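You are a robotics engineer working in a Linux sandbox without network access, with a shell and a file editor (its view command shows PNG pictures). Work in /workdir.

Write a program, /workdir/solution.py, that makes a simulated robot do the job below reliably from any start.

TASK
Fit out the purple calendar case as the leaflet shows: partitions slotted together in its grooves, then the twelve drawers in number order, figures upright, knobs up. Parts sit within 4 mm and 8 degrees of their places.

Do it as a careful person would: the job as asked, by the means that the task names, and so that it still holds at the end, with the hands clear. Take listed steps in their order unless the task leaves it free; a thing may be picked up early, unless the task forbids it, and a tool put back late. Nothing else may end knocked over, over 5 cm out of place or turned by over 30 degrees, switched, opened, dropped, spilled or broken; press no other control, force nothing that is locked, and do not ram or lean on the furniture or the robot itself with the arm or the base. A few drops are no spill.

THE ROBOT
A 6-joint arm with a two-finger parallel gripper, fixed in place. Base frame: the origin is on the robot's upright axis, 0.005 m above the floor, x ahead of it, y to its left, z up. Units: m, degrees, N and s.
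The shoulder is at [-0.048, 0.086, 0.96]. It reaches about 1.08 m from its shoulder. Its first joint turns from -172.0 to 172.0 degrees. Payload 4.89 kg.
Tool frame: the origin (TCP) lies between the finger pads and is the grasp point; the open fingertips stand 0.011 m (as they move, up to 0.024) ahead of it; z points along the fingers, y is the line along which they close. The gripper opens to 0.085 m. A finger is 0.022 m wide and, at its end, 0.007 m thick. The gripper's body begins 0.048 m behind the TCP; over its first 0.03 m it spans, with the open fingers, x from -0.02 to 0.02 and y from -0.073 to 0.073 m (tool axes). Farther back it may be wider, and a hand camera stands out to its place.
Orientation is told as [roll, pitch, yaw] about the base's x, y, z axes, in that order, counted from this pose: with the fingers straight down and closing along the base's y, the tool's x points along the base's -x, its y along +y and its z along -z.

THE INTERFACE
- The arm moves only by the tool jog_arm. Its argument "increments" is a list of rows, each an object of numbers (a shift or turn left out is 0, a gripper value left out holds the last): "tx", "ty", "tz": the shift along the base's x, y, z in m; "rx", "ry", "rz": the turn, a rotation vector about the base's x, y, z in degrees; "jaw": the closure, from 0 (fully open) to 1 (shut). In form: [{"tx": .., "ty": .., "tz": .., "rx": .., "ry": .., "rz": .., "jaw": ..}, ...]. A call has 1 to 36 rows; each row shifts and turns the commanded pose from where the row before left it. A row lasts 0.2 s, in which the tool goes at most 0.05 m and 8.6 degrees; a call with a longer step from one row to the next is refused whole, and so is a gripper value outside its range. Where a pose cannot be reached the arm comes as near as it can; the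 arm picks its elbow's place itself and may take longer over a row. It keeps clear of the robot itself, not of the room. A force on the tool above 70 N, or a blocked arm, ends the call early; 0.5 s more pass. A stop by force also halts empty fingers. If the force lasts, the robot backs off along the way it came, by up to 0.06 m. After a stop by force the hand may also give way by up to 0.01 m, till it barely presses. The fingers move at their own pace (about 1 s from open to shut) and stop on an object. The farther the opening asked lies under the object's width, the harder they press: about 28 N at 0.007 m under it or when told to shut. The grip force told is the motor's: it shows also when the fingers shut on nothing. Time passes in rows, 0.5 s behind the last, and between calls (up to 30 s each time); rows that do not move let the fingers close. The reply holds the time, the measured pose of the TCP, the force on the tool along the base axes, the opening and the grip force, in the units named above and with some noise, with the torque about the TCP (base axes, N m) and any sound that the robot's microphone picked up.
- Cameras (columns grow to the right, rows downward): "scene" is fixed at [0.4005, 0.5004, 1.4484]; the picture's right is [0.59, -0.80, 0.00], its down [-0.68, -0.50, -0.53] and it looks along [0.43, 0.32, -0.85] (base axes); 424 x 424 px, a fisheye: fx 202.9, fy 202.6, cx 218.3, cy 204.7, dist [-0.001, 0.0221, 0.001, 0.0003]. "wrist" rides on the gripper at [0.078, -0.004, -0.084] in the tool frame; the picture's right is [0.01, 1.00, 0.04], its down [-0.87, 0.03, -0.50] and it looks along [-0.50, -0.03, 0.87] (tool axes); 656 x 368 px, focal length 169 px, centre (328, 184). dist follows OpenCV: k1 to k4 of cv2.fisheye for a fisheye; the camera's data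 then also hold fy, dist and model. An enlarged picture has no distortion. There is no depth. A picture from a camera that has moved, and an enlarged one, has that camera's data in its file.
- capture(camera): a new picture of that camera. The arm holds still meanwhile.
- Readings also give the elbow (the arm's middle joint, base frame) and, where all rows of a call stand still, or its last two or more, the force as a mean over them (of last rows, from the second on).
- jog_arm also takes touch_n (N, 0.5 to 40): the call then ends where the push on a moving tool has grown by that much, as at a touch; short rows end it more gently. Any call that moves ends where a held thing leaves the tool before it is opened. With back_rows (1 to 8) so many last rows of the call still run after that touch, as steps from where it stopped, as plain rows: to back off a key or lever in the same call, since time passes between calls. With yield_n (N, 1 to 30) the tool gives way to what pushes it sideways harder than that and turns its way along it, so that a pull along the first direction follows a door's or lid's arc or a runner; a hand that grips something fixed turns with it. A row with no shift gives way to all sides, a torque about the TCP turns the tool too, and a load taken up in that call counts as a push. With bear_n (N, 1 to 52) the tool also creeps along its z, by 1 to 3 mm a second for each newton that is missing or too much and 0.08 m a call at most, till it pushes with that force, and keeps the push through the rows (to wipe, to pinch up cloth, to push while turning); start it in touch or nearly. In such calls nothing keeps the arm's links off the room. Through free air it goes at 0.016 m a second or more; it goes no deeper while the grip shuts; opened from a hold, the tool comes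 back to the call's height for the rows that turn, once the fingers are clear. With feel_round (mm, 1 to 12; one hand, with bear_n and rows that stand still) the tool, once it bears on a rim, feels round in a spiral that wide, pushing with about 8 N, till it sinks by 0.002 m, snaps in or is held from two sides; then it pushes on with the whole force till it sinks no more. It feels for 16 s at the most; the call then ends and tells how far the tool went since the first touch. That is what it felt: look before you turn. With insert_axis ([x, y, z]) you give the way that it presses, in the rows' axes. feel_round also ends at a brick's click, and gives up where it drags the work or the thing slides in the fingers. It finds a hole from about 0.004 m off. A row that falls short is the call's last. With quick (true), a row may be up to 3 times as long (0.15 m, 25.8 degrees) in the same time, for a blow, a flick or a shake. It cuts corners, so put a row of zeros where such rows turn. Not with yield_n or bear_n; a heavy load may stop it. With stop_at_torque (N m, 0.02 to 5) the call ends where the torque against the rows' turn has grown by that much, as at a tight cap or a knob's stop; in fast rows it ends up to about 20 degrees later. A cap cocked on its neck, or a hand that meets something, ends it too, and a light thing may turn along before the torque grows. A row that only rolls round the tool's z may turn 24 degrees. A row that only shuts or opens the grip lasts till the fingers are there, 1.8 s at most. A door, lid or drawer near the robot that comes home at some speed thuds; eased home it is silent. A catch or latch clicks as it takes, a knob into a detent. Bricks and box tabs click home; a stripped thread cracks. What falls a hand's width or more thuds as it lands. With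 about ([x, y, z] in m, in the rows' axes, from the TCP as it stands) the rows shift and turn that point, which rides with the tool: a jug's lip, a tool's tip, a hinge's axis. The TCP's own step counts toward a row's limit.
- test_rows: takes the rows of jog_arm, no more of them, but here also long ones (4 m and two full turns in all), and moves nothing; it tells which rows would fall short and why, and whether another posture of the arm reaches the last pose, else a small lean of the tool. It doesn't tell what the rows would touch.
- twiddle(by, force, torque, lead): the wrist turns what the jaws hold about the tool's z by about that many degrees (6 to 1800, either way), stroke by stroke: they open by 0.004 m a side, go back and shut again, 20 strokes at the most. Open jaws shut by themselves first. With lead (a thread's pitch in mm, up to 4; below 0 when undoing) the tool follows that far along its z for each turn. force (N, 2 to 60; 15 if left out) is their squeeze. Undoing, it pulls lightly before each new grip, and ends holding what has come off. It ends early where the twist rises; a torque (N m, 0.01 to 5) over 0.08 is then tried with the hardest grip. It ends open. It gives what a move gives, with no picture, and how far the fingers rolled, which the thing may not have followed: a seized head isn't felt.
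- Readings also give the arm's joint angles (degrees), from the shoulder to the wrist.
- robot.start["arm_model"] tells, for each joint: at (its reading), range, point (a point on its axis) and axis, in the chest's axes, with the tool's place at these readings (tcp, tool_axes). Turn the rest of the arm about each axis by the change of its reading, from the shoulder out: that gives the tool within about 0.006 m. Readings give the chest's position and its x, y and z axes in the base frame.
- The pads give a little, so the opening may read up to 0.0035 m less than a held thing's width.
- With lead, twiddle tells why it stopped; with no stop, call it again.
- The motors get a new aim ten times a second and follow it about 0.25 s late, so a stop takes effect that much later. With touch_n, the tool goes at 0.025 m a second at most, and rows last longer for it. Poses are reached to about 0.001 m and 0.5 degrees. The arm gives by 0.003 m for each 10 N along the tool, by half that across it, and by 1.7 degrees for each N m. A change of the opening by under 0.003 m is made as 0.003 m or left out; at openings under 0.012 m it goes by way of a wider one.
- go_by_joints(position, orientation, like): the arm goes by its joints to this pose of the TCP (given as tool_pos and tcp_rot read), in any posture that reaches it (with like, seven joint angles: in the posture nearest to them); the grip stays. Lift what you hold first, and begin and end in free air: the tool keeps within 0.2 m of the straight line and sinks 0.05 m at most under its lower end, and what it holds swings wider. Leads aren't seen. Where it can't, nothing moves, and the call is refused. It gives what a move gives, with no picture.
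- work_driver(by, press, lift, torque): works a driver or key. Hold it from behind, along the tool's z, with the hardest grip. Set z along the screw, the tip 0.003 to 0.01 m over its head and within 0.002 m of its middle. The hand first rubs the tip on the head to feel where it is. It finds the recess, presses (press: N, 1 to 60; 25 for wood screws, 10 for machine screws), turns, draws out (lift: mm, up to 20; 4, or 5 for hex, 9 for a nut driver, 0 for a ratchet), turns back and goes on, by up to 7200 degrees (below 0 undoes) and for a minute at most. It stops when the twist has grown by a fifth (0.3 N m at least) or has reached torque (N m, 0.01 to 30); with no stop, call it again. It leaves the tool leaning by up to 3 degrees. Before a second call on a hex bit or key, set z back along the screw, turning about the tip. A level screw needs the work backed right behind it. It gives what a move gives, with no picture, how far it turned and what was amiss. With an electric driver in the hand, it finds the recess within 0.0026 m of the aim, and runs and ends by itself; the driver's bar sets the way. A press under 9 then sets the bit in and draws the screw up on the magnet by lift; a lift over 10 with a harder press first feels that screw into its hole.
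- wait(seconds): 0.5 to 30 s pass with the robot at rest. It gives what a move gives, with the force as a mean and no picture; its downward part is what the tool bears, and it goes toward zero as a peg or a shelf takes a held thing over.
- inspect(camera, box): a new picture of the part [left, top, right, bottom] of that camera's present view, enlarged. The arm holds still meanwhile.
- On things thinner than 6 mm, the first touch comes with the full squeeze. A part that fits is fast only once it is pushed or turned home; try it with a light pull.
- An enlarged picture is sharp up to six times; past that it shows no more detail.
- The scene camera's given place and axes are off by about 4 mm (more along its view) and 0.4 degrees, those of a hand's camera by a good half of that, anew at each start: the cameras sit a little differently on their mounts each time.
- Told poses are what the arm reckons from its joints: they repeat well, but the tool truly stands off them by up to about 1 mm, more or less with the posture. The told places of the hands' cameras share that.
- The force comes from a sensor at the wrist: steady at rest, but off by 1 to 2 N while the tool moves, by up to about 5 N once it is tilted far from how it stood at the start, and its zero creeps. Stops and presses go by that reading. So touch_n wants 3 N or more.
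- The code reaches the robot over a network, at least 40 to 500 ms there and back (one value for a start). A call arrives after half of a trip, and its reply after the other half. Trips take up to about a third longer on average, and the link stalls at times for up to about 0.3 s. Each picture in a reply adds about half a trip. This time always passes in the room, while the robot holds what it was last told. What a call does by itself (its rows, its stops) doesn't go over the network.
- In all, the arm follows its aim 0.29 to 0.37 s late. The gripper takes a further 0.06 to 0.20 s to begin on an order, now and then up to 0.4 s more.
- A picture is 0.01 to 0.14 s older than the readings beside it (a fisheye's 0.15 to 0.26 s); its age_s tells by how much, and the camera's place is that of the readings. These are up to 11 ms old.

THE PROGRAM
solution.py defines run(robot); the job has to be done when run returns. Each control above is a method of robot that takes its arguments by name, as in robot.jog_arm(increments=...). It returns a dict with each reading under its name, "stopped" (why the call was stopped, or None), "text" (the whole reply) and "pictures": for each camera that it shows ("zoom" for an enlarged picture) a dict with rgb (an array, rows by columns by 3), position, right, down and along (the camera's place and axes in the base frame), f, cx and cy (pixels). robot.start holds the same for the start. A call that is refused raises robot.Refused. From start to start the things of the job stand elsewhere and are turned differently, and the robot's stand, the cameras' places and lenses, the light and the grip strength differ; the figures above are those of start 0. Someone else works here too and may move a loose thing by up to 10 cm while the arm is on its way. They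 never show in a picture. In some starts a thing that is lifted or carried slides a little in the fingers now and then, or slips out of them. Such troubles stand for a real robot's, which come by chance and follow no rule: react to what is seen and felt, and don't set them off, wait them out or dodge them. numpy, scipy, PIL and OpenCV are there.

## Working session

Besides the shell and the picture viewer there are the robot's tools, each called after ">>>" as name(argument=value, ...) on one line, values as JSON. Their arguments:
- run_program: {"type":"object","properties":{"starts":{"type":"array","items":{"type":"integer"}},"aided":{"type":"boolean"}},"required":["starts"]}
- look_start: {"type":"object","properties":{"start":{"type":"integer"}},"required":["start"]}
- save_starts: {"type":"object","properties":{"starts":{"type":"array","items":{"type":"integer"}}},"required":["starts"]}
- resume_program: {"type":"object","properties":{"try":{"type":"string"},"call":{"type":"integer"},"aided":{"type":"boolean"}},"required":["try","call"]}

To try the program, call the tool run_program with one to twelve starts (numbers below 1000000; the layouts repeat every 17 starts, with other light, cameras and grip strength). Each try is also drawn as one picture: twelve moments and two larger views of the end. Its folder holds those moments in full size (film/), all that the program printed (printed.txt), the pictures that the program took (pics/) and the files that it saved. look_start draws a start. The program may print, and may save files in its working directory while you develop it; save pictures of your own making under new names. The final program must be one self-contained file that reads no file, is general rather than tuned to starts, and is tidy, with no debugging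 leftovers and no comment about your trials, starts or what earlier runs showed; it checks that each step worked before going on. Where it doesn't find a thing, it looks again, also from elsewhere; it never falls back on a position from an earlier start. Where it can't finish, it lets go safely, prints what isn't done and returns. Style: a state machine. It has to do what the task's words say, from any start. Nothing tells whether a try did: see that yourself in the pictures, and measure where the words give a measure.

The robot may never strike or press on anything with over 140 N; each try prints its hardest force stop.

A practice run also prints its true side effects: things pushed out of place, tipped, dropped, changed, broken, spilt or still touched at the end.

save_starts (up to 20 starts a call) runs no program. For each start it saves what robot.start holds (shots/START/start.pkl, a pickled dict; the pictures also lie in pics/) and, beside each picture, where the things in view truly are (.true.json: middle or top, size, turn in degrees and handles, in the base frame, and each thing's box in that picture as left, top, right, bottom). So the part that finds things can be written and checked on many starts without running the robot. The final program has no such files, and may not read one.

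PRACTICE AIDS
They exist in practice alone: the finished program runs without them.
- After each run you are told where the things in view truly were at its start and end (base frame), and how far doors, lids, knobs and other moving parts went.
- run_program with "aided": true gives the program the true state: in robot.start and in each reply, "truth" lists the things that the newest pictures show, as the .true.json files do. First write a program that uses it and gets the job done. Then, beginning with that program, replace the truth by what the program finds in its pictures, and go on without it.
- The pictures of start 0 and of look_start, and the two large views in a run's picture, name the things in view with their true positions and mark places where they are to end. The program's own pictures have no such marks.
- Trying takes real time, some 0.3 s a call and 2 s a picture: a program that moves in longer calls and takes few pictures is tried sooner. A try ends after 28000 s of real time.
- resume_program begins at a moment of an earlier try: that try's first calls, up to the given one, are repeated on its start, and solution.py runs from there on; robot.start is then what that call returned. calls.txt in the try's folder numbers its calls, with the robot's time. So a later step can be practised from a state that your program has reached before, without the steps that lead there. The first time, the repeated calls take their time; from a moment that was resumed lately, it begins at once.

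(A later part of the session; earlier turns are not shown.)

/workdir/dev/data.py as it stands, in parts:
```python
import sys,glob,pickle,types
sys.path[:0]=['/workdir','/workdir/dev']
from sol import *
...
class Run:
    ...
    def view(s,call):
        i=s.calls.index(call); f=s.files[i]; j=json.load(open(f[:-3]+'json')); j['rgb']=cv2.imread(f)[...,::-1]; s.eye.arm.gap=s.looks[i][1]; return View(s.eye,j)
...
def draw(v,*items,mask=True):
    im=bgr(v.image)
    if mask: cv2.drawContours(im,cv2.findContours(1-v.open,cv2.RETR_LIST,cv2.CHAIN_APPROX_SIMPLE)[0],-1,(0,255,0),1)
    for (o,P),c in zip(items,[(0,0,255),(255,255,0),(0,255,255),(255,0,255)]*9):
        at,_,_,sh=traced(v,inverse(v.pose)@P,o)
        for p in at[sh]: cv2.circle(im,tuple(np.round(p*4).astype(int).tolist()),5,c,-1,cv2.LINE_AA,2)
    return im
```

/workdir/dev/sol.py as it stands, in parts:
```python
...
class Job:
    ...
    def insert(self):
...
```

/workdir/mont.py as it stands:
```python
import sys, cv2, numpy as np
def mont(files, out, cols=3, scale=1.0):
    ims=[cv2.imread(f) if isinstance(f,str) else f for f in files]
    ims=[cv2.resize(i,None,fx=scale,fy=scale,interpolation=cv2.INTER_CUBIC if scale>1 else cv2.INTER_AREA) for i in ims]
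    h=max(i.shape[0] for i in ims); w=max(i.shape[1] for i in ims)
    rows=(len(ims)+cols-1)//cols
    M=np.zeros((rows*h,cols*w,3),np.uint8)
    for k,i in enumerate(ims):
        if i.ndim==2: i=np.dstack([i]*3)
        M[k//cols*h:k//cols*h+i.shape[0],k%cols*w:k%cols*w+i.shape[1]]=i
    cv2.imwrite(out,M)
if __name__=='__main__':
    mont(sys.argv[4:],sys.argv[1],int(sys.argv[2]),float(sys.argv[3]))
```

>>> run_program(starts=[210,211,212,213,214,216], aided=true)

```text
start 210: the program ran to its end; ended at 1715 s after 802 calls; force stops 0; side effects: none; picture: runs/015_start210/film.png
truly, at the start (base frame, m): purple calendar case middle [0.604, 0.265, 0.77], turned -69.0 degrees; long partition middle [0.447, 0.551, 0.774], turned -104.0 degrees; long partition middle [0.495, 0.539, 0.774], turned -104.0 degrees; short partition middle [0.542, 0.528, 0.774], turned 76.0 degrees; short partition middle [0.589, 0.517, 0.774], turned 76.0 degrees; short partition middle [0.636, 0.505, 0.774], turned 76.0 degrees; day one drawer middle [0.501, -0.041, 0.775], turned -170.0 degrees; day two drawer middle [0.869, -0.013, 0.775], turned -35.0 degrees; day three drawer middle [0.524, -0.153, 0.775], turned 170.0 degrees; day four drawer middle [0.644, -0.038, 0.775], turned 9.0 degrees; day five drawer middle [0.779, 0.372, 0.775], turned 177.0 degrees; day six drawer middle [0.774, -0.103, 0.775], turned 31.0 degrees; day seven drawer middle [0.489, 0.1, 0.775], turned 108.0 degrees; day eight drawer middle [0.663, -0.2, 0.775], turned -131.0 degrees; day nine drawer middle [0.789, 0.08, 0.775], turned 75.0 degrees; day ten drawer middle [0.473, 0.225, 0.775], turned 27.0 degrees
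truly, at the end (base frame, m): purple calendar case middle [0.604, 0.265, 0.77], turned -69.0 degrees; long partition middle [0.63, 0.275, 0.772], turned -69.0 degrees; long partition middle [0.579, 0.256, 0.772], turned 111.0 degrees; short partition middle [0.624, 0.214, 0.772], turned 21.0 degrees; short partition middle [0.604, 0.266, 0.772], turned 21.0 degrees; short partition middle [0.585, 0.317, 0.772], turned 21.0 degrees; day one drawer middle [0.627, 0.363, 0.779], turned -69.0 degrees; day two drawer middle [0.646, 0.311, 0.779], turned -69.0 degrees; day three drawer middle [0.666, 0.26, 0.779], turned -70.0 degrees; day four drawer middle [0.685, 0.209, 0.779], turned -70.0 degrees; day five drawer middle [0.779, 0.372, 0.775], turned 177.0 degrees; day six drawer middle [0.774, -0.103, 0.775], turned 31.0 degrees; day seven drawer middle [0.489, 0.1, 0.775], turned 108.0 degrees; day eight drawer middle [0.663, -0.2, 0.775], turned -131.0 degrees; day nine drawer middle [0.789, 0.08, 0.775], turned 75.0 degrees; day ten drawer middle [0.473, 0.225, 0.775], turned 27.0 degrees

start 211: the program ran to its end; ended at 1823 s after 849 calls; force stops 0; side effects: none; picture: runs/015_start211/film.png
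truly, at the start (base frame, m): purple calendar case middle [0.744, 0.237, 0.768], turned -98.0 degrees; long partition middle [0.708, 0.518, 0.771], turned -97.0 degrees; long partition middle [0.747, 0.496, 0.771], turned -97.0 degrees; short partition middle [0.791, 0.495, 0.771], turned 83.0 degrees; short partition middle [0.833, 0.489, 0.771], turned 83.0 degrees; short partition middle [0.875, 0.484, 0.771], turned 83.0 degrees; day one drawer middle [0.924, 0.319, 0.772], turned -9.0 degrees; day two drawer middle [0.933, 0.058, 0.772], turned 175.0 degrees; day three drawer middle [0.707, 0.024, 0.772], turned 48.0 degrees; day four drawer middle [0.63, -0.055, 0.772], turned -56.0 degrees; day five drawer middle [0.84, -0.101, 0.772], turned -156.0 degrees; day six drawer middle [0.707, -0.26, 0.772], turned -136.0 degrees; day seven drawer middle [0.578, 0.257, 0.772], turned 179.0 degrees; day eight drawer middle [0.879, 0.168, 0.772], turned 60.0 degrees; day nine drawer middle [0.85, 0.054, 0.772], turned -137.0 degrees; day ten drawer middle [0.977, -0.073, 0.772], turned 179.0 degrees
truly, at the end (base frame, m): purple calendar case middle [0.744, 0.241, 0.768], turned -99.0 degrees; long partition middle [0.768, 0.237, 0.769], turned 81.0 degrees; long partition middle [0.721, 0.244, 0.769], turned -99.0 degrees; short partition middle [0.744, 0.241, 0.769], turned -9.0 degrees; short partition middle [0.737, 0.193, 0.769], turned 171.0 degrees; short partition middle [0.752, 0.288, 0.769], turned 171.0 degrees; day one drawer middle [0.803, 0.305, 0.776], turned -99.0 degrees; day two drawer middle [0.796, 0.257, 0.776], turned -99.0 degrees; day three drawer middle [0.788, 0.21, 0.776], turned -99.0 degrees; day four drawer middle [0.781, 0.162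, 0.776], turned -99.0 degrees; day five drawer middle [0.84, -0.101, 0.772], turned -156.0 degrees; day six drawer middle [0.707, -0.26, 0.772], turned -136.0 degrees; day seven drawer middle [0.578, 0.257, 0.772], turned 179.0 degrees; day eight drawer middle [0.879, 0.168, 0.772], turned 60.0 degrees; day nine drawer middle [0.85, 0.054, 0.772], turned -137.0 degrees; day ten drawer middle [0.977, -0.073, 0.772], turned 179.0 degrees

start 212: the program ran to its end; ended at 2168 s after 1007 calls; force stops 0; side effects: none; picture: runs/015_start212/film.png
truly, at the start (base frame, m): purple calendar case middle [0.753, 0.232, 0.756], turned -171.0 degrees; long partition middle [0.624, 0.469, 0.76], turned -113.0 degrees; long partition middle [0.655, 0.432, 0.76], turned -113.0 degrees; short partition middle [0.704, 0.436, 0.76], turned 67.0 degrees; short partition middle [0.744, 0.419, 0.76], turned 67.0 degrees; short partition middle [0.784, 0.403, 0.76], turned 67.0 degrees; day one drawer middle [0.812, 0.058, 0.761], turned 52.0 degrees; day two drawer middle [0.534, -0.1, 0.761], turned 173.0 degrees; day three drawer middle [0.785, -0.138, 0.761], turned 53.0 degrees; day four drawer middle [0.833, -0.009, 0.761], turned 102.0 degrees; day five drawer middle [0.731, 0.029, 0.761], turned -93.0 degrees; day six drawer middle [0.734, -0.081, 0.761], turned -140.0 degrees; day seven drawer middle [0.62, -0.085, 0.761], turned 113.0 degrees; day eight drawer middle [0.606, 0.013, 0.761], turned -90.0 degrees; day nine drawer middle [0.521, 0.121, 0.761], turned 93.0 degrees; day ten drawer middle [0.659, -0.179, 0.761], turned 36.0 degrees
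truly, at the end (base frame, m): purple calendar case middle [0.759, 0.201, 0.756], turned -172.0 degrees; long partition middle [0.762, 0.177, 0.758], turned -172.0 degrees; long partition middle [0.756, 0.226, 0.758], turned -172.0 degrees; short partition middle [0.71, 0.194, 0.758], turned -83.0 degrees; short partition middle [0.759, 0.201, 0.758], turned 98.0 degrees; short partition middle [0.807, 0.208, 0.758], turned -82.0 degrees; day one drawer middle [0.839, 0.163, 0.765], turned -173.0 degrees; day two drawer middle [0.79, 0.155, 0.765], turned -172.0 degrees; day three drawer middle [0.739, 0.149, 0.765], turned -173.0 degrees; day four drawer middle [0.693, 0.143, 0.765], turned -172.0 degrees; day five drawer middle [0.729, 0.029, 0.761], turned -93.0 degrees; day six drawer middle [0.734, -0.081, 0.761], turned -140.0 degrees; day seven drawer middle [0.623, -0.085, 0.761], turned 112.0 degrees; day eight drawer middle [0.606, 0.013, 0.761], turned -90.0 degrees; day nine drawer middle [0.521, 0.121, 0.761], turned 93.0 degrees; day ten drawer middle [0.659, -0.179, 0.761], turned 36.0 degrees

start 213: the program ran to its end; ended at 1002 s after 407 calls; force stops 0; side effects: none; picture: runs/015_start213/film.png
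truly, at the start (base frame, m): purple calendar case middle [0.697, 0.069, 0.753], turned -112.0 degrees; long partition middle [0.696, 0.409, 0.757], turned -123.0 degrees; long partition middle [0.732, 0.387, 0.757], turned -123.0 degrees; short partition middle [0.771, 0.37, 0.757], turned 57.0 degrees; short partition middle [0.807, 0.347, 0.757], turned 57.0 degrees; short partition middle [0.842, 0.324, 0.757], turned 57.0 degrees; day one drawer middle [0.819, 0.028, 0.758], turned 21.0 degrees; day two drawer middle [0.535, -0.341, 0.758], turned -13.0 degrees; day three drawer middle [0.499, -0.172, 0.758], turned -50.0 degrees; day four drawer middle [0.53, -0.037, 0.758], turned -161.0 degrees; day five drawer middle [0.738, -0.142, 0.758], turned -151.0 degrees; day six drawer middle [0.705, -0.208, 0.758], turned 135.0 degrees; day seven drawer middle [0.59, -0.218, 0.758], turned -141.0 degrees; day eight drawer middle [0.657, -0.384, 0.758], turned 137.0 degrees; day nine drawer middle [0.563, 0.068, 0.758], turned 71.0 degrees; day ten drawer middle [0.756, -0.386, 0.758], turned 176.0 degrees
truly, at the end (base frame, m): purple calendar case middle [0.697, 0.069, 0.753], turned -112.0 degrees; long partition middle [0.719, 0.06, 0.755], turned -112.0 degrees; long partition middle [0.675, 0.078, 0.755], turned -112.0 degrees; short partition middle [0.867, 0.308, 0.757], turned 61.0 degrees; short partition middle [0.903, 0.287, 0.757], turned 61.0 degrees; short partition middle [0.972, 0.241, 0.732], turned 61.0 degrees; day one drawer middle [0.819, 0.028, 0.758], turned 21.0 degrees; day four drawer middle [0.53, -0.037, 0.758], turned -161.0 degrees; day five drawer middle [0.738, -0.142, 0.758], turned -151.0 degrees; day nine drawer middle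 [0.563, 0.068, 0.758], turned 71.0 degrees; day eleven drawer middle [0.848, -0.178, 0.758], turned -136.0 degrees; slotted partition stand middle [0.867, 0.308, 0.74], turned -119.0 degrees; calendar leaflet middle [1.049, 0.032, 0.854], turned -99.0 degrees; bundle of white board middle [1.059, 0.461, 0.757], turned -57.0 degrees

start 214: the program ran to its end; ended at 1325 s after 569 calls; force stops 0; side effects: none; picture: runs/015_start214/film.png
truly, at the start (base frame, m): purple calendar case middle [0.693, 0.275, 0.772], turned 118.0 degrees; long partition middle [0.574, 0.601, 0.776], turned -110.0 degrees; long partition middle [0.616, 0.587, 0.776], turned -110.0 degrees; short partition middle [0.657, 0.572, 0.776], turned 70.0 degrees; short partition middle [0.698, 0.558, 0.776], turned 70.0 degrees; short partition middle [0.739, 0.543, 0.776], turned 70.0 degrees; day one drawer middle [0.749, 0.104, 0.777], turned -158.0 degrees; day two drawer middle [0.773, -0.074, 0.777], turned 77.0 degrees; day three drawer middle [0.991, -0.044, 0.777], turned 58.0 degrees; day four drawer middle [0.876, 0.284, 0.777], turned -118.0 degrees; day five drawer middle [0.914, 0.07, 0.777], turned 25.0 degrees; day six drawer middle [0.844, 0.182, 0.777], turned 92.0 degrees; day seven drawer middle [0.849, -0.012, 0.777], turned 91.0 degrees; day eight drawer middle [0.687, 0.02, 0.777], turned 69.0 degrees; day nine drawer middle [0.671, -0.086, 0.777], turned 179.0 degrees; day ten drawer middle [0.76, -0.152, 0.777], turned 47.0 degrees
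truly, at the end (base frame, m): purple calendar case middle [0.726, 0.259, 0.772], turned 125.0 degrees; long partition middle [0.705, 0.245, 0.774], turned 125.0 degrees; long partition middle [0.745, 0.273, 0.774], turned -55.0 degrees; short partition middle [0.586, 0.32, 0.75], turned -127.0 degrees; short partition middle [0.697, 0.56, 0.776], turned 70.0 degrees; short partition middle [0.767, 0.511, 0.76], turned 70.0 degrees; day one drawer middle [0.749, 0.104, 0.777], turned -158.0 degrees; day two drawer middle [0.773, -0.074, 0.777], turned 77.0 degrees; day three drawer middle [0.991, -0.044, 0.777], turned 58.0 degrees; day four drawer middle [0.876, 0.284, 0.777], turned -118.0 degrees; day five drawer middle [0.914, 0.07, 0.777], turned 25.0 degrees; day six drawer middle [0.847, 0.179, 0.777], turned 92.0 degrees; day seven drawer middle [0.849, -0.012, 0.777], turned 91.0 degrees; day eight drawer middle [0.687, 0.02, 0.777], turned 69.0 degrees; day nine drawer middle [0.671, -0.086, 0.777], turned 179.0 degrees; day ten drawer middle [0.76, -0.152, 0.777], turned 47.0 degrees

start 216: the program ran to its end; ended at 1225 s after 526 calls; force stops 0; side effects: none; picture: runs/015_start216/film.png
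truly, at the start (base frame, m): purple calendar case middle [0.696, 0.103, 0.767], turned -104.0 degrees; long partition middle [0.623, 0.355, 0.771], turned -67.0 degrees; long partition middle [0.665, 0.373, 0.771], turned -67.0 degrees; short partition middle [0.708, 0.391, 0.771], turned -68.0 degrees; short partition middle [0.75, 0.409, 0.771], turned 113.0 degrees; short partition middle [0.792, 0.427, 0.771], turned 113.0 degrees; day one drawer middle [0.513, -0.106, 0.772], turned 93.0 degrees; day two drawer middle [0.554, -0.015, 0.772], turned 125.0 degrees; day three drawer middle [0.819, -0.201, 0.772], turned -16.0 degrees; day four drawer middle [0.675, -0.252, 0.772], turned 10.0 degrees; day five drawer middle [0.981, -0.213, 0.772], turned -120.0 degrees; day six drawer middle [0.575, -0.238, 0.772], turned -49.0 degrees; day seven drawer middle [0.556, 0.12, 0.772], turned -51.0 degrees; day eight drawer middle [0.517, -0.282, 0.772], turned -33.0 degrees; day nine drawer middle [0.671, -0.375, 0.772], turned 77.0 degrees; day ten drawer middle [0.715, -0.13, 0.772], turned 109.0 degrees
truly, at the end (base frame, m): purple calendar case middle [0.758, 0.195, 0.767], turned -103.0 degrees; long partition middle [0.606, 0.384, 0.785], turned -68.0 degrees; long partition middle [0.707, 0.201, 0.771], turned 75.0 degrees; short partition middle [0.707, 0.399, 0.771], turned -68.0 degrees; short partition middle [0.75, 0.416, 0.771], turned 112.0 degrees; short partition middle [0.793, 0.433, 0.771], turned 112.0 degrees; day one drawer middle [0.513, -0.106, 0.772], turned 93.0 degrees; day two drawer middle [0.554, -0.015, 0.772], turned 125.0 degrees; day four drawer middle [0.675, -0.252, 0.772], turned 10.0 degrees; day six drawer middle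 [0.575, -0.238, 0.772], turned -49.0 degrees; day seven drawer middle [0.556, 0.12, 0.772], turned -51.0 degrees; day eight drawer middle [0.517, -0.282, 0.772], turned -33.0 degrees; day nine drawer middle [0.671, -0.375, 0.772], turned 77.0 degrees; day ten drawer middle [0.715, -0.13, 0.772], turned 109.0 degrees; day eleven drawer middle [0.83, -0.001, 0.772], turned 101.0 degrees; day twelve drawer middle [0.613, -0.163, 0.772], turned 118.0 degrees
```

```bash
cd /workdir; cat > dev/log.sh <<'EOF'
#!/bin/bash
# brief log
grep -v -E "^ *$|^    case True|^    figure|^choose|^recover|the force on the tool changed|^    press|^carry|^find_case|^take" /workdir/runs/$1/printed.txt | sed -e 's/array//g; s/  */ /g' | cut -c1-${2:-170}
EOF
chmod +x dev/log.sh; dev/log.sh 015_start210
```

```text
measure_case 2 16 (([603.66, 265.27, 795.99, 0. , 0. , -69.04]), np.float64(232.94775060491352), ([ 0.6 , 1.25, 4.97, 0.3 , -0.14, 0.06]))
survey 16 38 
 refit 0.97 [-0.01 0.17 0.01 0. 0. 0.08]
approach 38 41 CARRY firm c3 yaw77/-69 tilt0/0 lean0->0
!! DROP a long partition 8 21
CARRY: dropped
!! recover 53 a long partition 0.0 [529.1 403.9 905.9]
 note_part [(0.81, [534.0, 431.0, 806.0])]
search 54 67 ('!!', (([534.3 , 431.01, 806.11]), 22), [([0.534, 0.43, 0.806], -158.0, 22, [0.743, 0.869])])
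 refit 1.0 [ 0.04 -0.11 0.04 -0. -0.02 0.02]
approach 67 70 SET_DOWN firm c4 yaw23/-9 tilt12/10 lean22->0
 refit_held 1.0 [-0. -0.5 -0. -0. 0. 0.19]
set_down 73 78 [-0.33 0.04 -1.26 -0.3 0.21 0.27]
regrip 78 83 [0. 0. 0. 0. 0. 0.]
REGRIP: the end of a long partition isn't in view
!! recover 83 a long partition 0.0032 [558.1 365. 873.1]
 refit_held 0.92 [-0. -0.28 -0. 0. 0. 0.05]
insert 87 96 [ 0.61 -0.53 -0.99 0. 0. -0.1 ]
check 96 104 
 refit 1.0 [ 0.41 -0.06 0.02 0. 0. 0.06]
approach 104 107 CARRY firm c3 yaw77/-69 tilt0/0 lean0->0
!! DROP a long partition 5 21
CARRY: dropped
!! recover 119 a long partition 0.0 [500.4 457.9 906.8]
 note_part [(0.86, [497.0, 488.0, 767.0])]
search 120 133 ('!!', (([497.19, 488.24, 767.05]), 88), [([0.497, 0.488, 0.767], -103.0, 90, [0.765, 0.769])])
 refit 0.99 [-0.32 -0.27 -0.02 -0.06 0.01 -0.05]
approach 133 136 SET_DOWN body c18 yaw77/6 tilt2/0 lean88->90
 refit_held 0.0 [-0. 0. 0. 0. 0. -0.]
set_down 143 150 [ 1.6 -0.54 -0.82 0.4 -0.37 -0.03]
 note_part [(0.75, [563.0, 365.0, 797.0])]
search 150 163 ('!!', (([563.38, 365.29, 797.49]), 89), [([0.563, 0.365, 0.797], -174.0, 90, [0.796, 0.799])])
 refit 0.66 [-0.02 -0.09 -0.2 0.04 -0.01 0.04]
approach 163 166 SET_DOWN scoop c72 yaw6/-9 tilt44/0 lean89->0
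TAKE: a long partition isn't between the fingers
!! recover 172 a long partition 0.0 [592.3 358.4 835.6]
 note_part [(0.73, [555.0, 392.0, 774.0])]
search 174 187 ('!!', (([555.21, 391.78, 774.08]), 39), [([0.555, 0.391, 0.774], -164.0, 38, [0.744, 0.805])])
 refit 0.88 [-0.18 -0.33 0.24 -0.16 -0.2 -0.1 ]
approach 187 190 SET_DOWN face c79 yaw-155/-9 tilt40/20 lean39->0
 refit_held 0.0 [ 0. -0. 0. 0. 0. -0.]
set_down 196 201 [ 2.33 0.18 -0.59 0.38 0.03 0.33]
regrip 201 206 [-1.7 0. 0. 0. 0. 0. ]
 refit_held 0.85 [ 0. -0.15 0. 0. -0. -0.08]
insert 210 217 [ 0.18 -0.4 42.78 0.2 -0.1 0.35]
INSERT: a long partition caught on an edge
!! recover 217 a long partition 0.0032 [624.2 290.3 844.8]
 refit_held 0.89 [ 0. -0.27 0. -0. -0. 0.17]
set_down 217 222 [ 0.79 0.2 0.22 0. -0.2 0.32]
regrip 222 227 [0. 0. 0. 0. 0. 0.]
REGRIP: the end of a long partition isn't in view
!! recover 227 a long partition 0.0032 [574.7 369. 875. ]
 refit_held 0.92 [-0. -0.09 -0. 0. 0. -0.04]
insert 231 235 [-0.19 -0.01 43.34 0. -0.3 -0.08]
INSERT: a long partition caught on an edge
!! recover 235 a long partition 0.0032 [624.8 288.6 845.4]
 refit_held 0.96 [ 0. -0.25 0. -0. -0. 0.16]
set_down 235 240 [ 0.07 -0.45 0.91 0.1 0.1 -0.02]
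regrip 240 245 [0. 0. 0. 0. 0. 0.]
REGRIP: the end of a long partition isn't in view
!! recover 245 a long partition 0.0032 [574.9 370.3 874.9]
 refit_held 0.92 [-0. -0.13 -0. 0. 0. -0.07]
insert 249 252 [-0.04 -1.01 44.09 0.2 0.3 0.3 ]
INSERT: a long partition caught on an edge
!! recover 252 a long partition 0.0032 [625.5 289.2 846. ]
 refit_held 0.96 [ 0. -0.21 0. -0. -0. 0.14]
set_down 252 257 [-0.62 0.03 0.83 -0.3 -0.2 0.04]
regrip 257 262 [0. 0. 0. 0. 0. 0.]
REGRIP: the end of a long partition isn't in view
!! recover 262 a long partition 0.0032 [575.8 369.9 874.7]
 refit_held 0.92 [-0. -0.18 0. 0. -0. -0.05]
insert 266 270 [ 0.44 0.28 43.39 -0.3 -0.1 -0.13]
INSERT: a long partition caught on an edge
!! recover 270 a long partition 0.0032 [624.5 289.1 845.4]
 refit_held 1.0 [ 0. -0.15 0. -0. -0. 0.09]
set_down 270 275 [ 0.45 -0.44 -0.22 -0. -0. 0.16]
regrip 275 280 [0. 0. 0. 0. 0. 0.]
REGRIP: the end of a long partition isn't in view
!! recover 280 a long partition 0.0032 [575.2 370.5 874.6]
 refit_held 0.92 [-0. -0.09 -0. 0. -0. -0.08]
insert 284 293 [-0.62 1.09 0.31 0. 0. -0.1 ]
check 293 301 
 refit 0.9 [ 2.59 0.73 0.03 0. -0. -0.39]
approach 301 304 CARRY firm c2 yaw76/21 tilt0/0 lean0->0
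!! DROP a short partition 5 9
CARRY: dropped
!! recover 316 a short partition 0.0 [591.9 345. 906.8]
 note_part [(0.94, [609.0, 333.0, 798.0])]
search 317 330 ('!!', (([609.48, 333.28, 797.71]), 89), [([0.609, 0.333, 0.797], 32.0, 90, [0.795, 0.799])])
 refit 0.65 [-0. -0.11 -0.44 0.08 0.03 0. ]
approach 330 333 SET_DOWN scoop c94 yaw24/-24 tilt48/20 lean89->0
 refit_held 0.97 [ 0. 0.52 -0. 0. 0. -0.36]
set_down 341 346 [ 0.03 0.37 13. 0.09 0.22 0.05]
regrip 346 351 [2.7 0. 0. 0. 0. 0. ]
 refit_held 0.92 [-0. -0.35 0. -0. -0. 0.09]
insert 355 361 [ 0.34 -0.11 -0.38 0. 0. -0.04]
check 361 369 
 refit 1.0 [0.11 0.6 0.02 0. 0. 0.03]
approach 369 372 CARRY firm c2 yaw77/21 tilt0/0 lean0->0
!! DROP a short partition 4 9
CARRY: dropped
!! recover 383 a short partition 0.0 [599.8 338.5 906.4]
 note_part [(0.95, [611.0, 415.0, 786.0])]
search 384 397 ('!!', (([610.69, 415.02, 785.94]), 63), [([0.611, 0.414, 0.785], 43.0, 63, [0.755, 0.816])])
 refit 0.66 [-0.07 0.61 0.26 0.12 0.05 0.11]
approach 397 400 SET_DOWN face c91 yaw24/-9 tilt60/20 lean63->0
 refit_held 0.92 [ 0. -0.34 0. -0. -0. 0.07]
set_down 404 409 [ 0.27 0.88 -0.55 0.38 -0.01 0.21]
regrip 409 414 [0.2 0. 0. 0. 0. 0. ]
 refit_held 1.0 [ 0. -0.36 0. -0. -0. 0.05]
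insert 418 425 [-0.24 -0.03 -0.49 0. 0. 0.25]
check 425 433 
 refit 1.0 [ 0.03 1.24 0.04 0. -0. -0. ]
approach 433 436 CARRY firm c2 yaw76/21 tilt0/0 lean0->0
!! DROP a short partition 5 11
CARRY: dropped
!! recover 447 a short partition 0.0 [595.9 319.9 907.3]
 note_part [(0.98, [595.0, 386.0, 798.0])]
search 448 461 ('!!', (([594.51, 385.87, 797.9 ]), 89), [([0.595, 0.385, 0.797], 56.0, 90, [0.796, 0.799])])
 refit 0.98 [-0.13 0.24 -0.07 0.06 -0.01 -0.11]
approach 461 464 SET_DOWN body c2 yaw56/-69 tilt1/0 lean89->90
 refit_held 0.58 [ 0. -0.41 -0. -0. -0. 0.36]
set_down 469 476 [ 2.56 0.65 1.15 -0.3 0.45 0.08]
 note_part [(1.01, [611.0, 352.0, 798.0])]
search 476 489 ('!!', (([611.49, 352.43, 798. ]), 88), [([0.611, 0.352, 0.797], -69.0, 90, [0.795, 0.799])])
 refit 0.92 [ 0.2 0.23 -0.23 0.06 -0.01 0.01]
approach 489 492 SET_DOWN body c3 yaw-69/-69 tilt2/0 lean88->90
 refit_held 1.0 [ 0. -1.14 -0. -0. -0. 0.53]
set_down 495 502 [ 0.12 0.26 -0.3 -0. -0.14 0.06]
 note_part [(1.02, [612.0, 355.0, 798.0])]
search 502 515 ('!!', (([612.22, 354.7 , 798.02]), 88), [([0.612, 0.354, 0.797], -69.0, 90, [0.795, 0.799])])
 refit 0.75 [-0.28 0.02 -0.23 0.12 0.08 0.01]
approach 515 518 SET_DOWN scoop c61 yaw-69/-9 tilt43/0 lean88->0
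 refit_held 0.92 [ 0. -0. 0. 0. -0. 0.08]
set_down 523 528 [ 1.1 -0.11 5.96 0.2 -0.06 0.23]
regrip 528 533 [1.4 0. 0. 0. 0. 0. ]
 refit_held 0.95 [-0. -0.36 0. -0. -0. 0.06]
insert 537 544 [ 0.46 0.36 -0.48 0. 0. -0.14]
check 544 552 
 refit 0.96 [-0.34 0.17 -0.09 -0. -0. -0.31]
approach 552 555 CARRY firm c2 yaw-49/51 tilt0/0 lean0->0
!! DROP drawer 1 9 15
CARRY: dropped
!! recover 565 drawer 1 0.0 [607.3 269.8 926.8]
 note_part [(0.9, [608.0, 240.0, 814.0])]
search 566 579 ('!!', (([608.45, 240.34, 814.46]), 52), [([0.613, 0.243, 0.819], -89.0, 52, [0.772, 0.866])])
 refit 0.9 [-0.31 0.04 -0.34 -0.39 0.17 -0.2 ]
approach 579 582 CARRY firm c26 yaw32/66 tilt33/20 lean53->0
 refit_held 0.89 [ 0.06 -0.29 0.23 1.14 -0.7 -0.22]
insert 591 600 [ 0.14 0.34 0.09 0. 0. -0. ]
check 600 607 
 refit 0.98 [ 0.14 0.63 0.03 -0. -0. -0.37]
approach 607 610 CARRY firm c0 yaw10/-24 tilt0/0 lean0->0
!! DROP drawer 2 2 12
CARRY: dropped
!! recover 619 drawer 2 0.0 [809.8 94.9 925.7]
 note_part [(0.97, [868.0, 51.0, 768.0])]
search 620 633 ('!!', (([868.17, 51.08, 767.85]), 0), [([0.868, 0.051, 0.775], -34.0, 0, [0.744, 0.806])])
 refit 0.93 [ 0.27 0.39 0.07 -0. -0. -0.12]
approach 633 636 CARRY firm c0 yaw11/-24 tilt0/0 lean0->0
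 refit_held 0.94 [-0.47 0.25 0.19 -0.33 -0.06 -0.11]
insert 647 656 [ 0.06 -0.04 -0.21 0. 0. 0.12]
check 656 663 
 refit 0.91 [-1.16 0.37 -0.03 -0. 0. 0.01]
approach 663 666 CARRY firm c2 yaw-55/66 tilt0/0 lean0->0
!! DROP drawer 3 9 18
CARRY: dropped
!! recover 678 drawer 3 0.0 [619.6 102.1 927.6]
 note_part [(0.93, [626.0, 103.0, 768.0])]
search 679 692 ('!!', (([625.89, 103.26, 768.49]), 0), [([0.626, 0.103, 0.775], -168.0, 0, [0.744, 0.806])])
 refit 0.89 [-0.61 0.56 -0.58 0. -0. 0.1 ]
approach 692 695 CARRY firm c1 yaw-48/51 tilt0/0 lean0->0
 refit_held 0.88 [-0.22 -0.01 -0.36 -0.03 -0.34 0.24]
insert 706 713 [-0.15 0.12 -0.03 0. 0. -0.16]
check 713 720 
 refit 0.8 [ 0.05 -0.7 -0. 0. -0. -0.73]
approach 720 723 CARRY firm c1 yaw39/-39 tilt0/0 lean0->0
!! DROP drawer 4 5 12
CARRY: dropped
!! recover 732 drawer 4 0.0 [674.7 117.3 925.9]
 note_part [(0.81, [718.0, 140.0, 769.0])]
search 733 746 ('!!', (([717.93, 139.53, 768.9 ]), 90), [([0.716, 0.146, 0.769], 18.0, 90, [0.744, 0.793])])
 refit 0.72 [-0.06 0.33 -0.56 -0.15 -0.21 0.24]
approach 746 749 SET_DOWN body c102 yaw-72/0 tilt30/60 lean90->0
 refit_held 0.82 [-0.77 -0.62 0.24 0.45 0.61 0.55]
set_down 753 760 [-0.59 -0.68 0.19 0. 0. 0.07]
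 note_part [(0.95, [501.0, -40.0, 767.0])]
search 760 773 ('!!', (([501.46, -40.03, 767.31]), 0), [([0.501, -0.041, 0.775], 90.0, 0, [0.744, 0.806])])
 refit 0.85 [ 0.38 0.06 0.49 0. 0. -0.19]
approach 773 776 CARRY firm c4 yaw75/-84 tilt0/0 lean0->0
 refit_held 0.89 [-0.09 0.72 0.35 0.01 -0.1 -0.08]
insert 787 794 [-0.17 -0.09 -0.03 0. 0. -0.05]
check 794 801 
withdraw 801 802 
Not done: drawer 5, drawer 6, drawer 7, drawer 8, drawer 9, drawer 10, drawer 11, drawer 12
```

```bash
cd /workdir && dev/log.sh 015_start213; echo; dev/log.sh 015_start216
```

```text
measure_case 2 16 (([ 697.4 , 69.06, 775.65, -0. , -0. , -112.02]), np.float64(201.93051715804776), ([ 2.05, 0.49, -3.79, 0.05, 0.15, -0.11]))
survey 16 38 
 refit 1.0 [ 0.12 0.1 0.14 0. -0. 0.01]
approach 38 41 CARRY firm c2 yaw57/68 tilt0/0 lean0->0
!! DROP a long partition 5 10
CARRY: dropped
!! recover 51 a long partition 0.0 [683.2 142.2 879.9]
 note_part [(0.71, [715.0, 224.0, 779.0])]
search 52 65 ('!!', (([714.52, 223.84, 779.3 ]), 25), [([0.714, 0.223, 0.78], -125.0, 25, [0.73, 0.829])])
 refit 0.67 [-0.12 0.21 -0.04 -0.01 -0.01 0.04]
approach 65 68 SET_DOWN firm c10 yaw52/8 tilt22/5 lean25->0
 refit_held 1.0 [ 0. 0.36 0. 0. 0. -0. ]
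set_down 73 78 [ 0.97 0.65 -0.11 -0. 0.26 0.31]
regrip 78 83 [0.6 0. 0. 0. 0. 0. ]
 refit_held 0.88 [ 0. 0.26 -0. -0. -0. -0.07]
insert 87 92 [ 0.1 0.38 -0.58 0. 0. -0.25]
check 92 100 
 refit 1.0 [-0.43 0.55 0.06 -0. -0. 0.21]
approach 100 103 CARRY firm c2 yaw58/68 tilt0/0 lean0->0
!! DROP a long partition 3 11
CARRY: dropped
!! recover 114 a long partition 0.0 [698.8 241.2 879. ]
 note_part [(0.91, [711.0, 298.0, 761.0])]
search 115 128 ('!!', (([711.1 , 297.62, 760.79]), 42), [([0.711, 0.297, 0.761], -120.0, 41, [0.73, 0.792])])
 refit 0.74 [-0.02 0.16 -0.02 0.04 0. -0.06]
approach 128 131 SET_DOWN firm c28 yaw65/8 tilt41/5 lean42->0
 refit_held 1.0 [ 0. 0.36 -0. 0. -0. 0.08]
set_down 135 140 [-0.24 0.7 -0.29 -0.1 -0.24 0.26]
regrip 140 145 [0. 0. 0. 0. 0. 0.]
REGRIP: the end of a long partition isn't in view
!! recover 145 a long partition 0.0028 [645.8 142.4 847.9]
 refit_held 1.0 [ 0. 0.29 -0. -0. -0. 0.08]
insert 149 155 [-0.15 0.15 -0.25 0. 0. 0.08]
check 155 163 
 refit 1.0 [ 0.35 0.85 0.11 -0. -0. 0.15]
approach 163 166 CARRY firm c1 yaw57/-22 tilt0/0 lean0->0
!! DROP a short partition 1 12
CARRY: dropped
!! recover 178 a short partition 0.0 [816. 282.7 878.5]
 note_part [(0.83, [872.0, 298.0, 732.0])]
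search 179 192 ('!!', (([871.62, 298.28, 732.39]), 91), [([0.871, 0.298, 0.732], 57.0, 90, [0.731, 0.734])])
 refit 1.0 [-0.02 0.01 -0.46 -0.01 0.02 -0.03]
approach 192 195 SET_DOWN body c11 yaw57/-22 tilt1/0 lean91->90
TAKE: a short partition isn't between the fingers
!! recover 198 a short partition 0.0 [872.9 298.5 760.2]
 note_part [(0.91, [892.0, 286.0, 733.0])]
search 200 213 ('!!', (([892.34, 285.58, 732.84]), 93), [([0.892, 0.285, 0.732], 57.0, 90, [0.731, 0.734])])
 refit 0.98 [-0.01 -0.12 -0.3 -0.02 0.01 -0.01]
approach 213 216 SET_DOWN body c11 yaw57/-22 tilt3/0 lean93->90
TAKE: a short partition isn't between the fingers
!! recover 223 a short partition 0.0 [894.2 285.7 760.2]
 note_part [(0.85, [911.0, 274.0, 732.0])]
search 225 238 ('!!', (([911.33, 274.27, 732.27]), 90), [([0.911, 0.274, 0.732], 57.0, 90, [0.731, 0.734])])
 refit 0.98 [ 0.09 0.02 -0.15 0. -0.03 -0.07]
approach 238 241 SET_DOWN body c11 yaw57/-22 tilt0/0 lean90->90
TAKE: the fingers met something at a short partition
!! recover 246 a short partition 0.0556 [911.2 274.3 778.1]
 note_part [(0.9, [912.0, 274.0, 733.0])]
search 246 259 ('!!', (([911.53, 274.13, 732.61]), 93), [([0.911, 0.274, 0.732], 57.0, 90, [0.731, 0.734])])
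 refit 0.96 [ 0.05 0.27 0.03 0.05 -0.02 -0.01]
approach 259 262 SET_DOWN body c15 yaw-123/-22 tilt3/0 lean93->90
TAKE: the fingers met something at a short partition
!! recover 269 a short partition 0.0556 [913.3 272.5 779. ]
 note_part [(0.9, [911.0, 274.0, 732.0])]
search 269 282 ('!!', (([911.32, 274.32, 732.31]), 90), [([0.911, 0.274, 0.732], 57.0, 90, [0.731, 0.734])])
 refit 0.98 [-0.06 -0.02 -0.13 0. 0.03 -0.05]
approach 282 285 SET_DOWN body c17 yaw57/-22 tilt0/0 lean90->90
TAKE: a short partition isn't between the fingers
!! recover 292 a short partition 0.0 [901.7 260.5 760.4]
 note_part [(0.82, [932.0, 263.0, 732.0])]
search 294 307 ('!!', (([932.05, 262.85, 732.34]), 92), [([0.931, 0.262, 0.732], 58.0, 90, [0.731, 0.734])])
 refit 0.92 [-0.01 -0.07 -0.33 -0.03 0.01 -0.02]
approach 307 310 SET_DOWN body c17 yaw58/-22 tilt2/0 lean92->90
TAKE: a short partition isn't between the fingers
!! recover 315 a short partition 0.0 [923.7 248.4 760.1]
 note_part [(0.88, [952.0, 252.0, 733.0])]
search 317 330 ('!!', (([951.59, 251.82, 732.63]), 93), [([0.951, 0.252, 0.732], 59.0, 90, [0.731, 0.734])])
 refit 0.9 [ 0.01 -0.02 -0.45 -0.01 0.04 0.01]
approach 330 333 SET_DOWN body c22 yaw59/-22 tilt3/0 lean93->90
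TAKE: the fingers met something at a short partition
!! recover 340 a short partition 0.0552 [934.3 220.3 777.9]
 note_part [(0.89, [951.0, 252.0, 733.0])]
search 340 353 ('!!', (([951.5 , 251.96, 732.52]), 93), [([0.951, 0.252, 0.732], 59.0, 90, [0.731, 0.734])])
 refit 0.97 [ 0.25 -0.02 -0.07 0. -0.05 0.02]
approach 353 356 SET_DOWN body c26 yaw-121/-22 tilt3/0 lean93->90
TAKE: the fingers met something at a short partition
!! recover 361 a short partition 0.0552 [935.3 219.9 778.1]
 note_part [(0.89, [952.0, 252.0, 733.0])]
search 361 374 ('!!', (([951.58, 251.97, 732.74]), 93), [([0.951, 0.252, 0.732], 59.0, 90, [0.731, 0.734])])
 refit 0.86 [-0.05 0.11 -0.26 0.03 -0.03 0.03]
approach 374 377 SET_DOWN body c28 yaw59/-22 tilt3/0 lean93->90
TAKE: the fingers met something at a short partition
!! recover 384 a short partition 0.0552 [925.3 204.5 778. ]
 note_part [(0.9, [951.0, 252.0, 732.0])]
search 384 397 ('!!', (([951.46, 251.97, 732.11]), 90), [([0.951, 0.252, 0.732], 59.0, 90, [0.731, 0.734])])
 refit 0.94 [-0.04 -0.21 -0.17 -0.04 -0.03 -0.1 ]
approach 397 400 SET_DOWN body c17 yaw59/-22 tilt0/0 lean90->90
TAKE: a short partition isn't between the fingers
give_up 404 404 
withdraw 404 407 
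Not done: a short partition, a short partition, a short partition, drawer 1, drawer 2, drawer 3, drawer 4, drawer 5, drawer 6, drawer 7, drawer 8, drawer 9, drawer 10, dr

measure_case 2 16 (([ 695.79, 103.42, 791.94, -0. , -0. , -103.89]), np.float64(220.7364618155164), ([ 1.75, -0.11, -3.62, 0.27, 0.13, 0.17]))
survey 16 38 
 refit 1.0 [-0.23 -0.26 -0.03 0. -0. -0.03]
approach 38 41 CARRY firm c3 yaw-67/76 tilt0/0 lean0->0
!! DROP a long partition 6 20
CARRY: dropped
!! recover 53 a long partition 0.0 [662.8 273.6 900.2]
 note_part [(0.95, [692.0, 335.0, 765.0])]
search 54 67 ('!!', (([691.51, 334.83, 764.53]), 88), [([0.691, 0.334, 0.764], -50.0, 90, [0.763, 0.766])])
 refit 1.0 [-0.04 -0.28 -0.1 -0.07 -0.02 0.04]
approach 67 70 SET_DOWN body c17 yaw-49/-14 tilt1/0 lean89->90
 refit_held 0.94 [ 0. -0.58 0. -0. 0. 0.32]
set_down 73 80 [-0.41 -0.37 0.19 -0.3 0.02 0.29]
 note_part [(0.44, [694.0, 415.0, 780.0])]
 note_part [(0.4, [767.0, 388.0, 772.0])]
 note_part [(0.86, [683.0, 211.0, 793.0])]
search 80 113 ('!!', (([683.33, 210.98, 793.43]), 89), [([0.683, 0.21, 0.793], -14.0, 90, [0.792, 0.795])])
 refit 0.7 [-0.3 -0.02 0.06 0.06 0.01 -0.03]
approach 113 116 SET_DOWN scoop c60 yaw-14/16 tilt44/0 lean89->0
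 refit_held 0.77 [-0. 0.75 0. 0. 0. -0.01]
set_down 124 129 [ 2.53 -1.01 2.64 -0. 0.27 0.26]
regrip 129 134 [-1.5 0. 0. 0. 0. 0. ]
 case False [ 0. -0. 0.]
 refit_held 0.8 [ 0. -0.05 0. 0. -0. 0.18]
insert 143 150 [-0.25 -0.05 43.77 0.1 -0.3 0.22]
INSERT: a long partition caught on an edge
!! recover 150 a long partition 0.0031 [675.1 117.9 841.8]
 refit_held 0.8 [ 0. -0.15 0. 0. -0. -0.12]
set_down 150 155 [ 0.1 0.3 7.4 -0.1 0. -0.4]
regrip 155 160 [-0.7 0. 0. 0. 0. 0. ]
 case False [ 0. 0. -0.]
 refit_held 0.52 [ 0. 0.05 0. 0. -0. 0.05]
insert 169 176 [-0.57 -0.01 43.96 0.1 0. 0.07]
INSERT: a long partition caught on an edge
!! recover 176 a long partition 0.0031 [692.1 160.8 841.9]
 refit_held 0.48 [ 0. -0.07 0. 0. -0. -0.06]
set_down 176 181 [ 1.05 0.43 39.89 -0.1 0.7 0.27]
regrip 181 184 [0. 0. 0. 0. 0. 0.]
REGRIP: a long partition isn't between the fingers
!! recover 184 a long partition 0.0 [679.1 239. 842.7]
 note_part [(0.98, [661.0, 266.0, 781.0])]
search 185 198 ('!!', (([660.53, 265.87, 781. ]), 106), [([0.66, 0.265, 0.781], 35.0, 107, [0.743, 0.819])])
 refit 1.0 [ 0.29 -0.2 0.18 -0.01 0.04 0.1 ]
approach 198 201 SET_DOWN body c22 yaw33/77 tilt24/0 lean106->90
 refit_held 0.77 [ 0. -0.09 0. -0. 0. 0.14]
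set_down 204 211 [-0.09 0.56 -0. -0.1 0.31 0.61]
 note_part [(0.88, [686.0, 212.0, 793.0])]
search 211 224 ('!!', (([685.92, 211.88, 793.21]), 90), [([0.686, 0.211, 0.793], 76.0, 90, [0.792, 0.795])])
 refit 0.7 [ 0.25 -0.03 0.01 -0.09 0.08 -0.04]
approach 224 227 SET_DOWN scoop c64 yaw76/47 tilt45/0 lean90->0
TAKE: a long partition isn't between the fingers
!! recover 235 a long partition 0.0 [675.8 214.3 830.2]
 note_part [(0.62, [708.0, 202.0, 773.0])]
 note_part [(0.59, [761.0, 392.0, 771.0])]
 note_part [(0.54, [707.0, 202.0, 772.0])]
 note_part [(0.42, [456.0, 38.0, 740.0])]
 note_part [(0.52, [929.0, 4.0, 751.0])]
 note_part []
 note_part [(0.51, [920.0, -108.0, 853.0])]
 note_part [(0.87, [707.0, 201.0, 771.0])]
search 237 320 ('!!', (([706.63, 200.69, 771.14]), 89), [([0.707, 0.201, 0.771], 75.0, 90, [0.747, 0.796])])
approach 320 320 SET_DOWN scoop c64 yaw80/47 tilt46/0 lean89->0
APPROACH: the hand can't get at a long partition
!! recover 320 a long partition 0.0242 [830.8 192.6 949.8]
 note_part [(0.72, [707.0, 201.0, 772.0])]
search 320 333 ('!!', (([707.48, 201.33, 771.73]), 88), [([0.707, 0.201, 0.771], 75.0, 90, [0.747, 0.796])])
approach 333 333 SET_DOWN scoop c64 yaw-76/47 tilt132/0 lean88->0
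APPROACH: the hand can't get at a long partition
!! recover 333 a long partition 0.0242 [656.6 197.9 949.2]
 note_part [(0.71, [707.0, 201.0, 771.0])]
search 333 346 ('!!', (([707.36, 201.11, 771.26]), 90), [([0.707, 0.201, 0.771], 75.0, 90, [0.747, 0.796])])
approach 346 346 SET_DOWN scoop c64 yaw81/47 tilt46/0 lean90->0
APPROACH: the hand can't get at a long partition
!! recover 346 a long partition 0.0242 [657.1 198.5 949.3]
 note_part [(0.43, [735.0, 439.0, 811.0])]
 note_part [(0.79, [613.0, 387.0, 771.0])]
search 346 369 ('!!', (([613.17, 387.49, 770.81]), 0), [([0.613, 0.387, 0.771], -68.0, 0, [0.749, 0.793])])
 refit 0.96 [-0.35 0.15 0.01 -0. -0. -0.01]
approach 369 372 CARRY firm c3 yaw-68/77 tilt0/0 lean0->0
 refit_held 0.92 [-0. -0.18 -0. 0. 0. 0.22]
 refit_held 0.96 [-0. -0.18 -0. 0. 0. 0.14]
 refit_held 0.92 [-0. -0.11 -0. 0. 0. 0.08]
 refit_held 0.92 [-0. 0.03 -0. 0. 0. -0.03]
 refit_held 0.96 [-0. 0.07 -0. 0. 0. -0.04]
CARRY: a long partition doesn't come in line with its seat
!! recover 393 a long partition 0.0031 [723.1 184.2 867.5]
 refit_held 0.96 [-0. 0.03 -0. 0. 0. -0.01]
 refit_held 0.88 [-0. 0.04 -0. 0. 0. -0.04]
 refit_held 0.92 [-0. -0.07 -0. 0. 0. 0.03]
 refit_held 0.96 [-0. 0.07 -0. 0. 0. -0.05]
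 refit_held 0.96 [-0. 0.08 -0. 0. 0. -0.04]
CARRY: a long partition doesn't come in line with its seat
!! recover 409 a long partition 0.0031 [723.1 184.2 867.8]
 refit_held 0.88 [-0. -0.11 -0. 0. 0. 0.07]
 refit_held 0.92 [-0. 0.05 -0. 0. 0. -0.05]
 refit_held 0.84 [-0. 0.13 -0. 0. 0. -0.07]
 refit_held 0.88 [-0. 0.02 -0. 0. 0. 0.01]
 refit_held 0.92 [-0. -0.12 -0. 0. 0. 0.06]
CARRY: a long partition doesn't come in line with its seat
!! recover 425 a long partition 0.0031 [723.1 184.1 867.5]
 refit_held 0.96 [-0. -0.15 0. 0. -0. 0.09]
 refit_held 0.88 [-0. -0.03 -0. 0. 0. 0.05]
 refit_held 0.88 [-0. 0.08 0. 0. 0. -0.06]
 refit_held 0.88 [-0. -0.04 -0. 0. 0. 0.03]
 refit_held 0.92 [-0. 0.06 -0. 0. 0. -0.04]
CARRY: a long partition doesn't come in line with its seat
!! recover 441 a long partition 0.0031 [723.2 184. 867.5]
 refit_held 0.88 [-0. -0. -0. 0. 0. 0.01]
 refit_held 0.96 [-0. -0. -0. 0. 0. -0.01]
 refit_held 0.92 [-0. 0.07 -0. 0. 0. -0.03]
 refit_held 0.88 [-0. 0. -0. 0. 0. -0.03]
 refit_held 0.92 [-0. -0. -0. 0. 0. 0.02]
CARRY: a long partition doesn't come in line with its seat
!! recover 457 a long partition 0.0031 [723.4 183.8 868.3]
 refit_held 0.92 [-0. -0. -0. 0. 0. 0.]
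 refit_held 0.96 [-0. -0.08 -0. 0. 0. 0.06]
 refit_held 0.88 [-0. 0.04 -0. 0. 0. -0.02]
 refit_held 0.88 [-0. -0.06 -0. 0. 0. 0.04]
 refit_held 0.92 [-0. -0.05 -0. 0. 0. 0.02]
CARRY: a long partition doesn't come in line with its seat
!! recover 473 a long partition 0.0031 [723.2 183.9 868. ]
 refit_held 0.96 [-0. 0.01 -0. 0. 0. -0.02]
 refit_held 0.88 [-0. -0.03 -0. 0. 0. 0.03]
 refit_held 0.96 [-0. 0.01 -0. 0. 0. -0.04]
 refit_held 0.96 [-0. 0.01 -0. 0. 0. 0.02]
 refit_held 0.92 [-0. 0.15 -0. 0. 0. -0.1 ]
CARRY: a long partition doesn't come in line with its seat
!! recover 489 a long partition 0.0031 [723.1 183.7 867.8]
 refit_held 0.88 [-0. 0.03 -0. 0. 0. -0.03]
 refit_held 0.96 [-0. -0.06 -0. 0. 0. 0.05]
 refit_held 0.92 [-0. -0.05 -0. -0. 0. 0.05]
 refit_held 0.88 [-0. 0. -0. 0. 0. -0.01]
 refit_held 0.92 [-0. -0. -0. 0. 0. 0.02]
CARRY: a long partition doesn't come in line with its seat
!! recover 505 a long partition 0.0031 [723.1 184.7 867.5]
 refit_held 0.92 [-0. 0.09 -0. 0. 0. -0.08]
 refit_held 0.96 [-0. -0.05 -0. 0. 0. 0.04]
 refit_held 0.96 [-0. -0.05 -0. 0. 0. 0.05]
 refit_held 0.96 [-0. 0.01 -0. 0. 0. 0. ]
 refit_held 0.92 [-0. 0.1 -0. 0. 0. -0.07]
CARRY: a long partition doesn't come in line with its seat
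give_up 521 525 
withdraw 525 526 
Not done: a long partition, a long partition, a short partition, a short partition, a short partition, drawer 1, drawer 2, drawer 3, drawer 4, drawer 5, drawer 6, drawer 
```

```bash
cd /workdir && cat > dev/v.py <<'EOF'
import sys; sys.path.insert(0,'/workdir/dev')
from data import *
ims=[]
for a in sys.argv[1:]:
    pat,cs=a.split(':'); R=Run(pat.replace('_','*'))
    for c in cs.split(','):
        c=max(k for k in R.calls if k<=int(c)); im=draw(R.view(c)); cv2.putText(im,'%s %d'%(pat,c),(4,16),0,0.55,(0,255,255),1); ims.append(im)
mont(ims,'/tmp/m.png',3 if len(ims)>4 else 2,0.8 if len(ims)>4 else 1)
EOF
python3 dev/v.py 015_210:83,166,206,227 015_216:84,116,143,158,169,227,250; sed -n 225,236p runs/015_start216/calls.txt | cut -c1-200
```

```text
225 592.5 s jog_arm
226 594.2 s jog_arm
227 594.6 s inspect
228 596.9 s jog_arm
229 598.3 s jog_arm
230 599.7 s jog_arm
231 601.1 s jog_arm
232 602.5 s jog_arm
233 605.2 s jog_arm
234 609.4 s jog_arm
235 611.0 s jog_arm
236 612.8 s jog_arm
```

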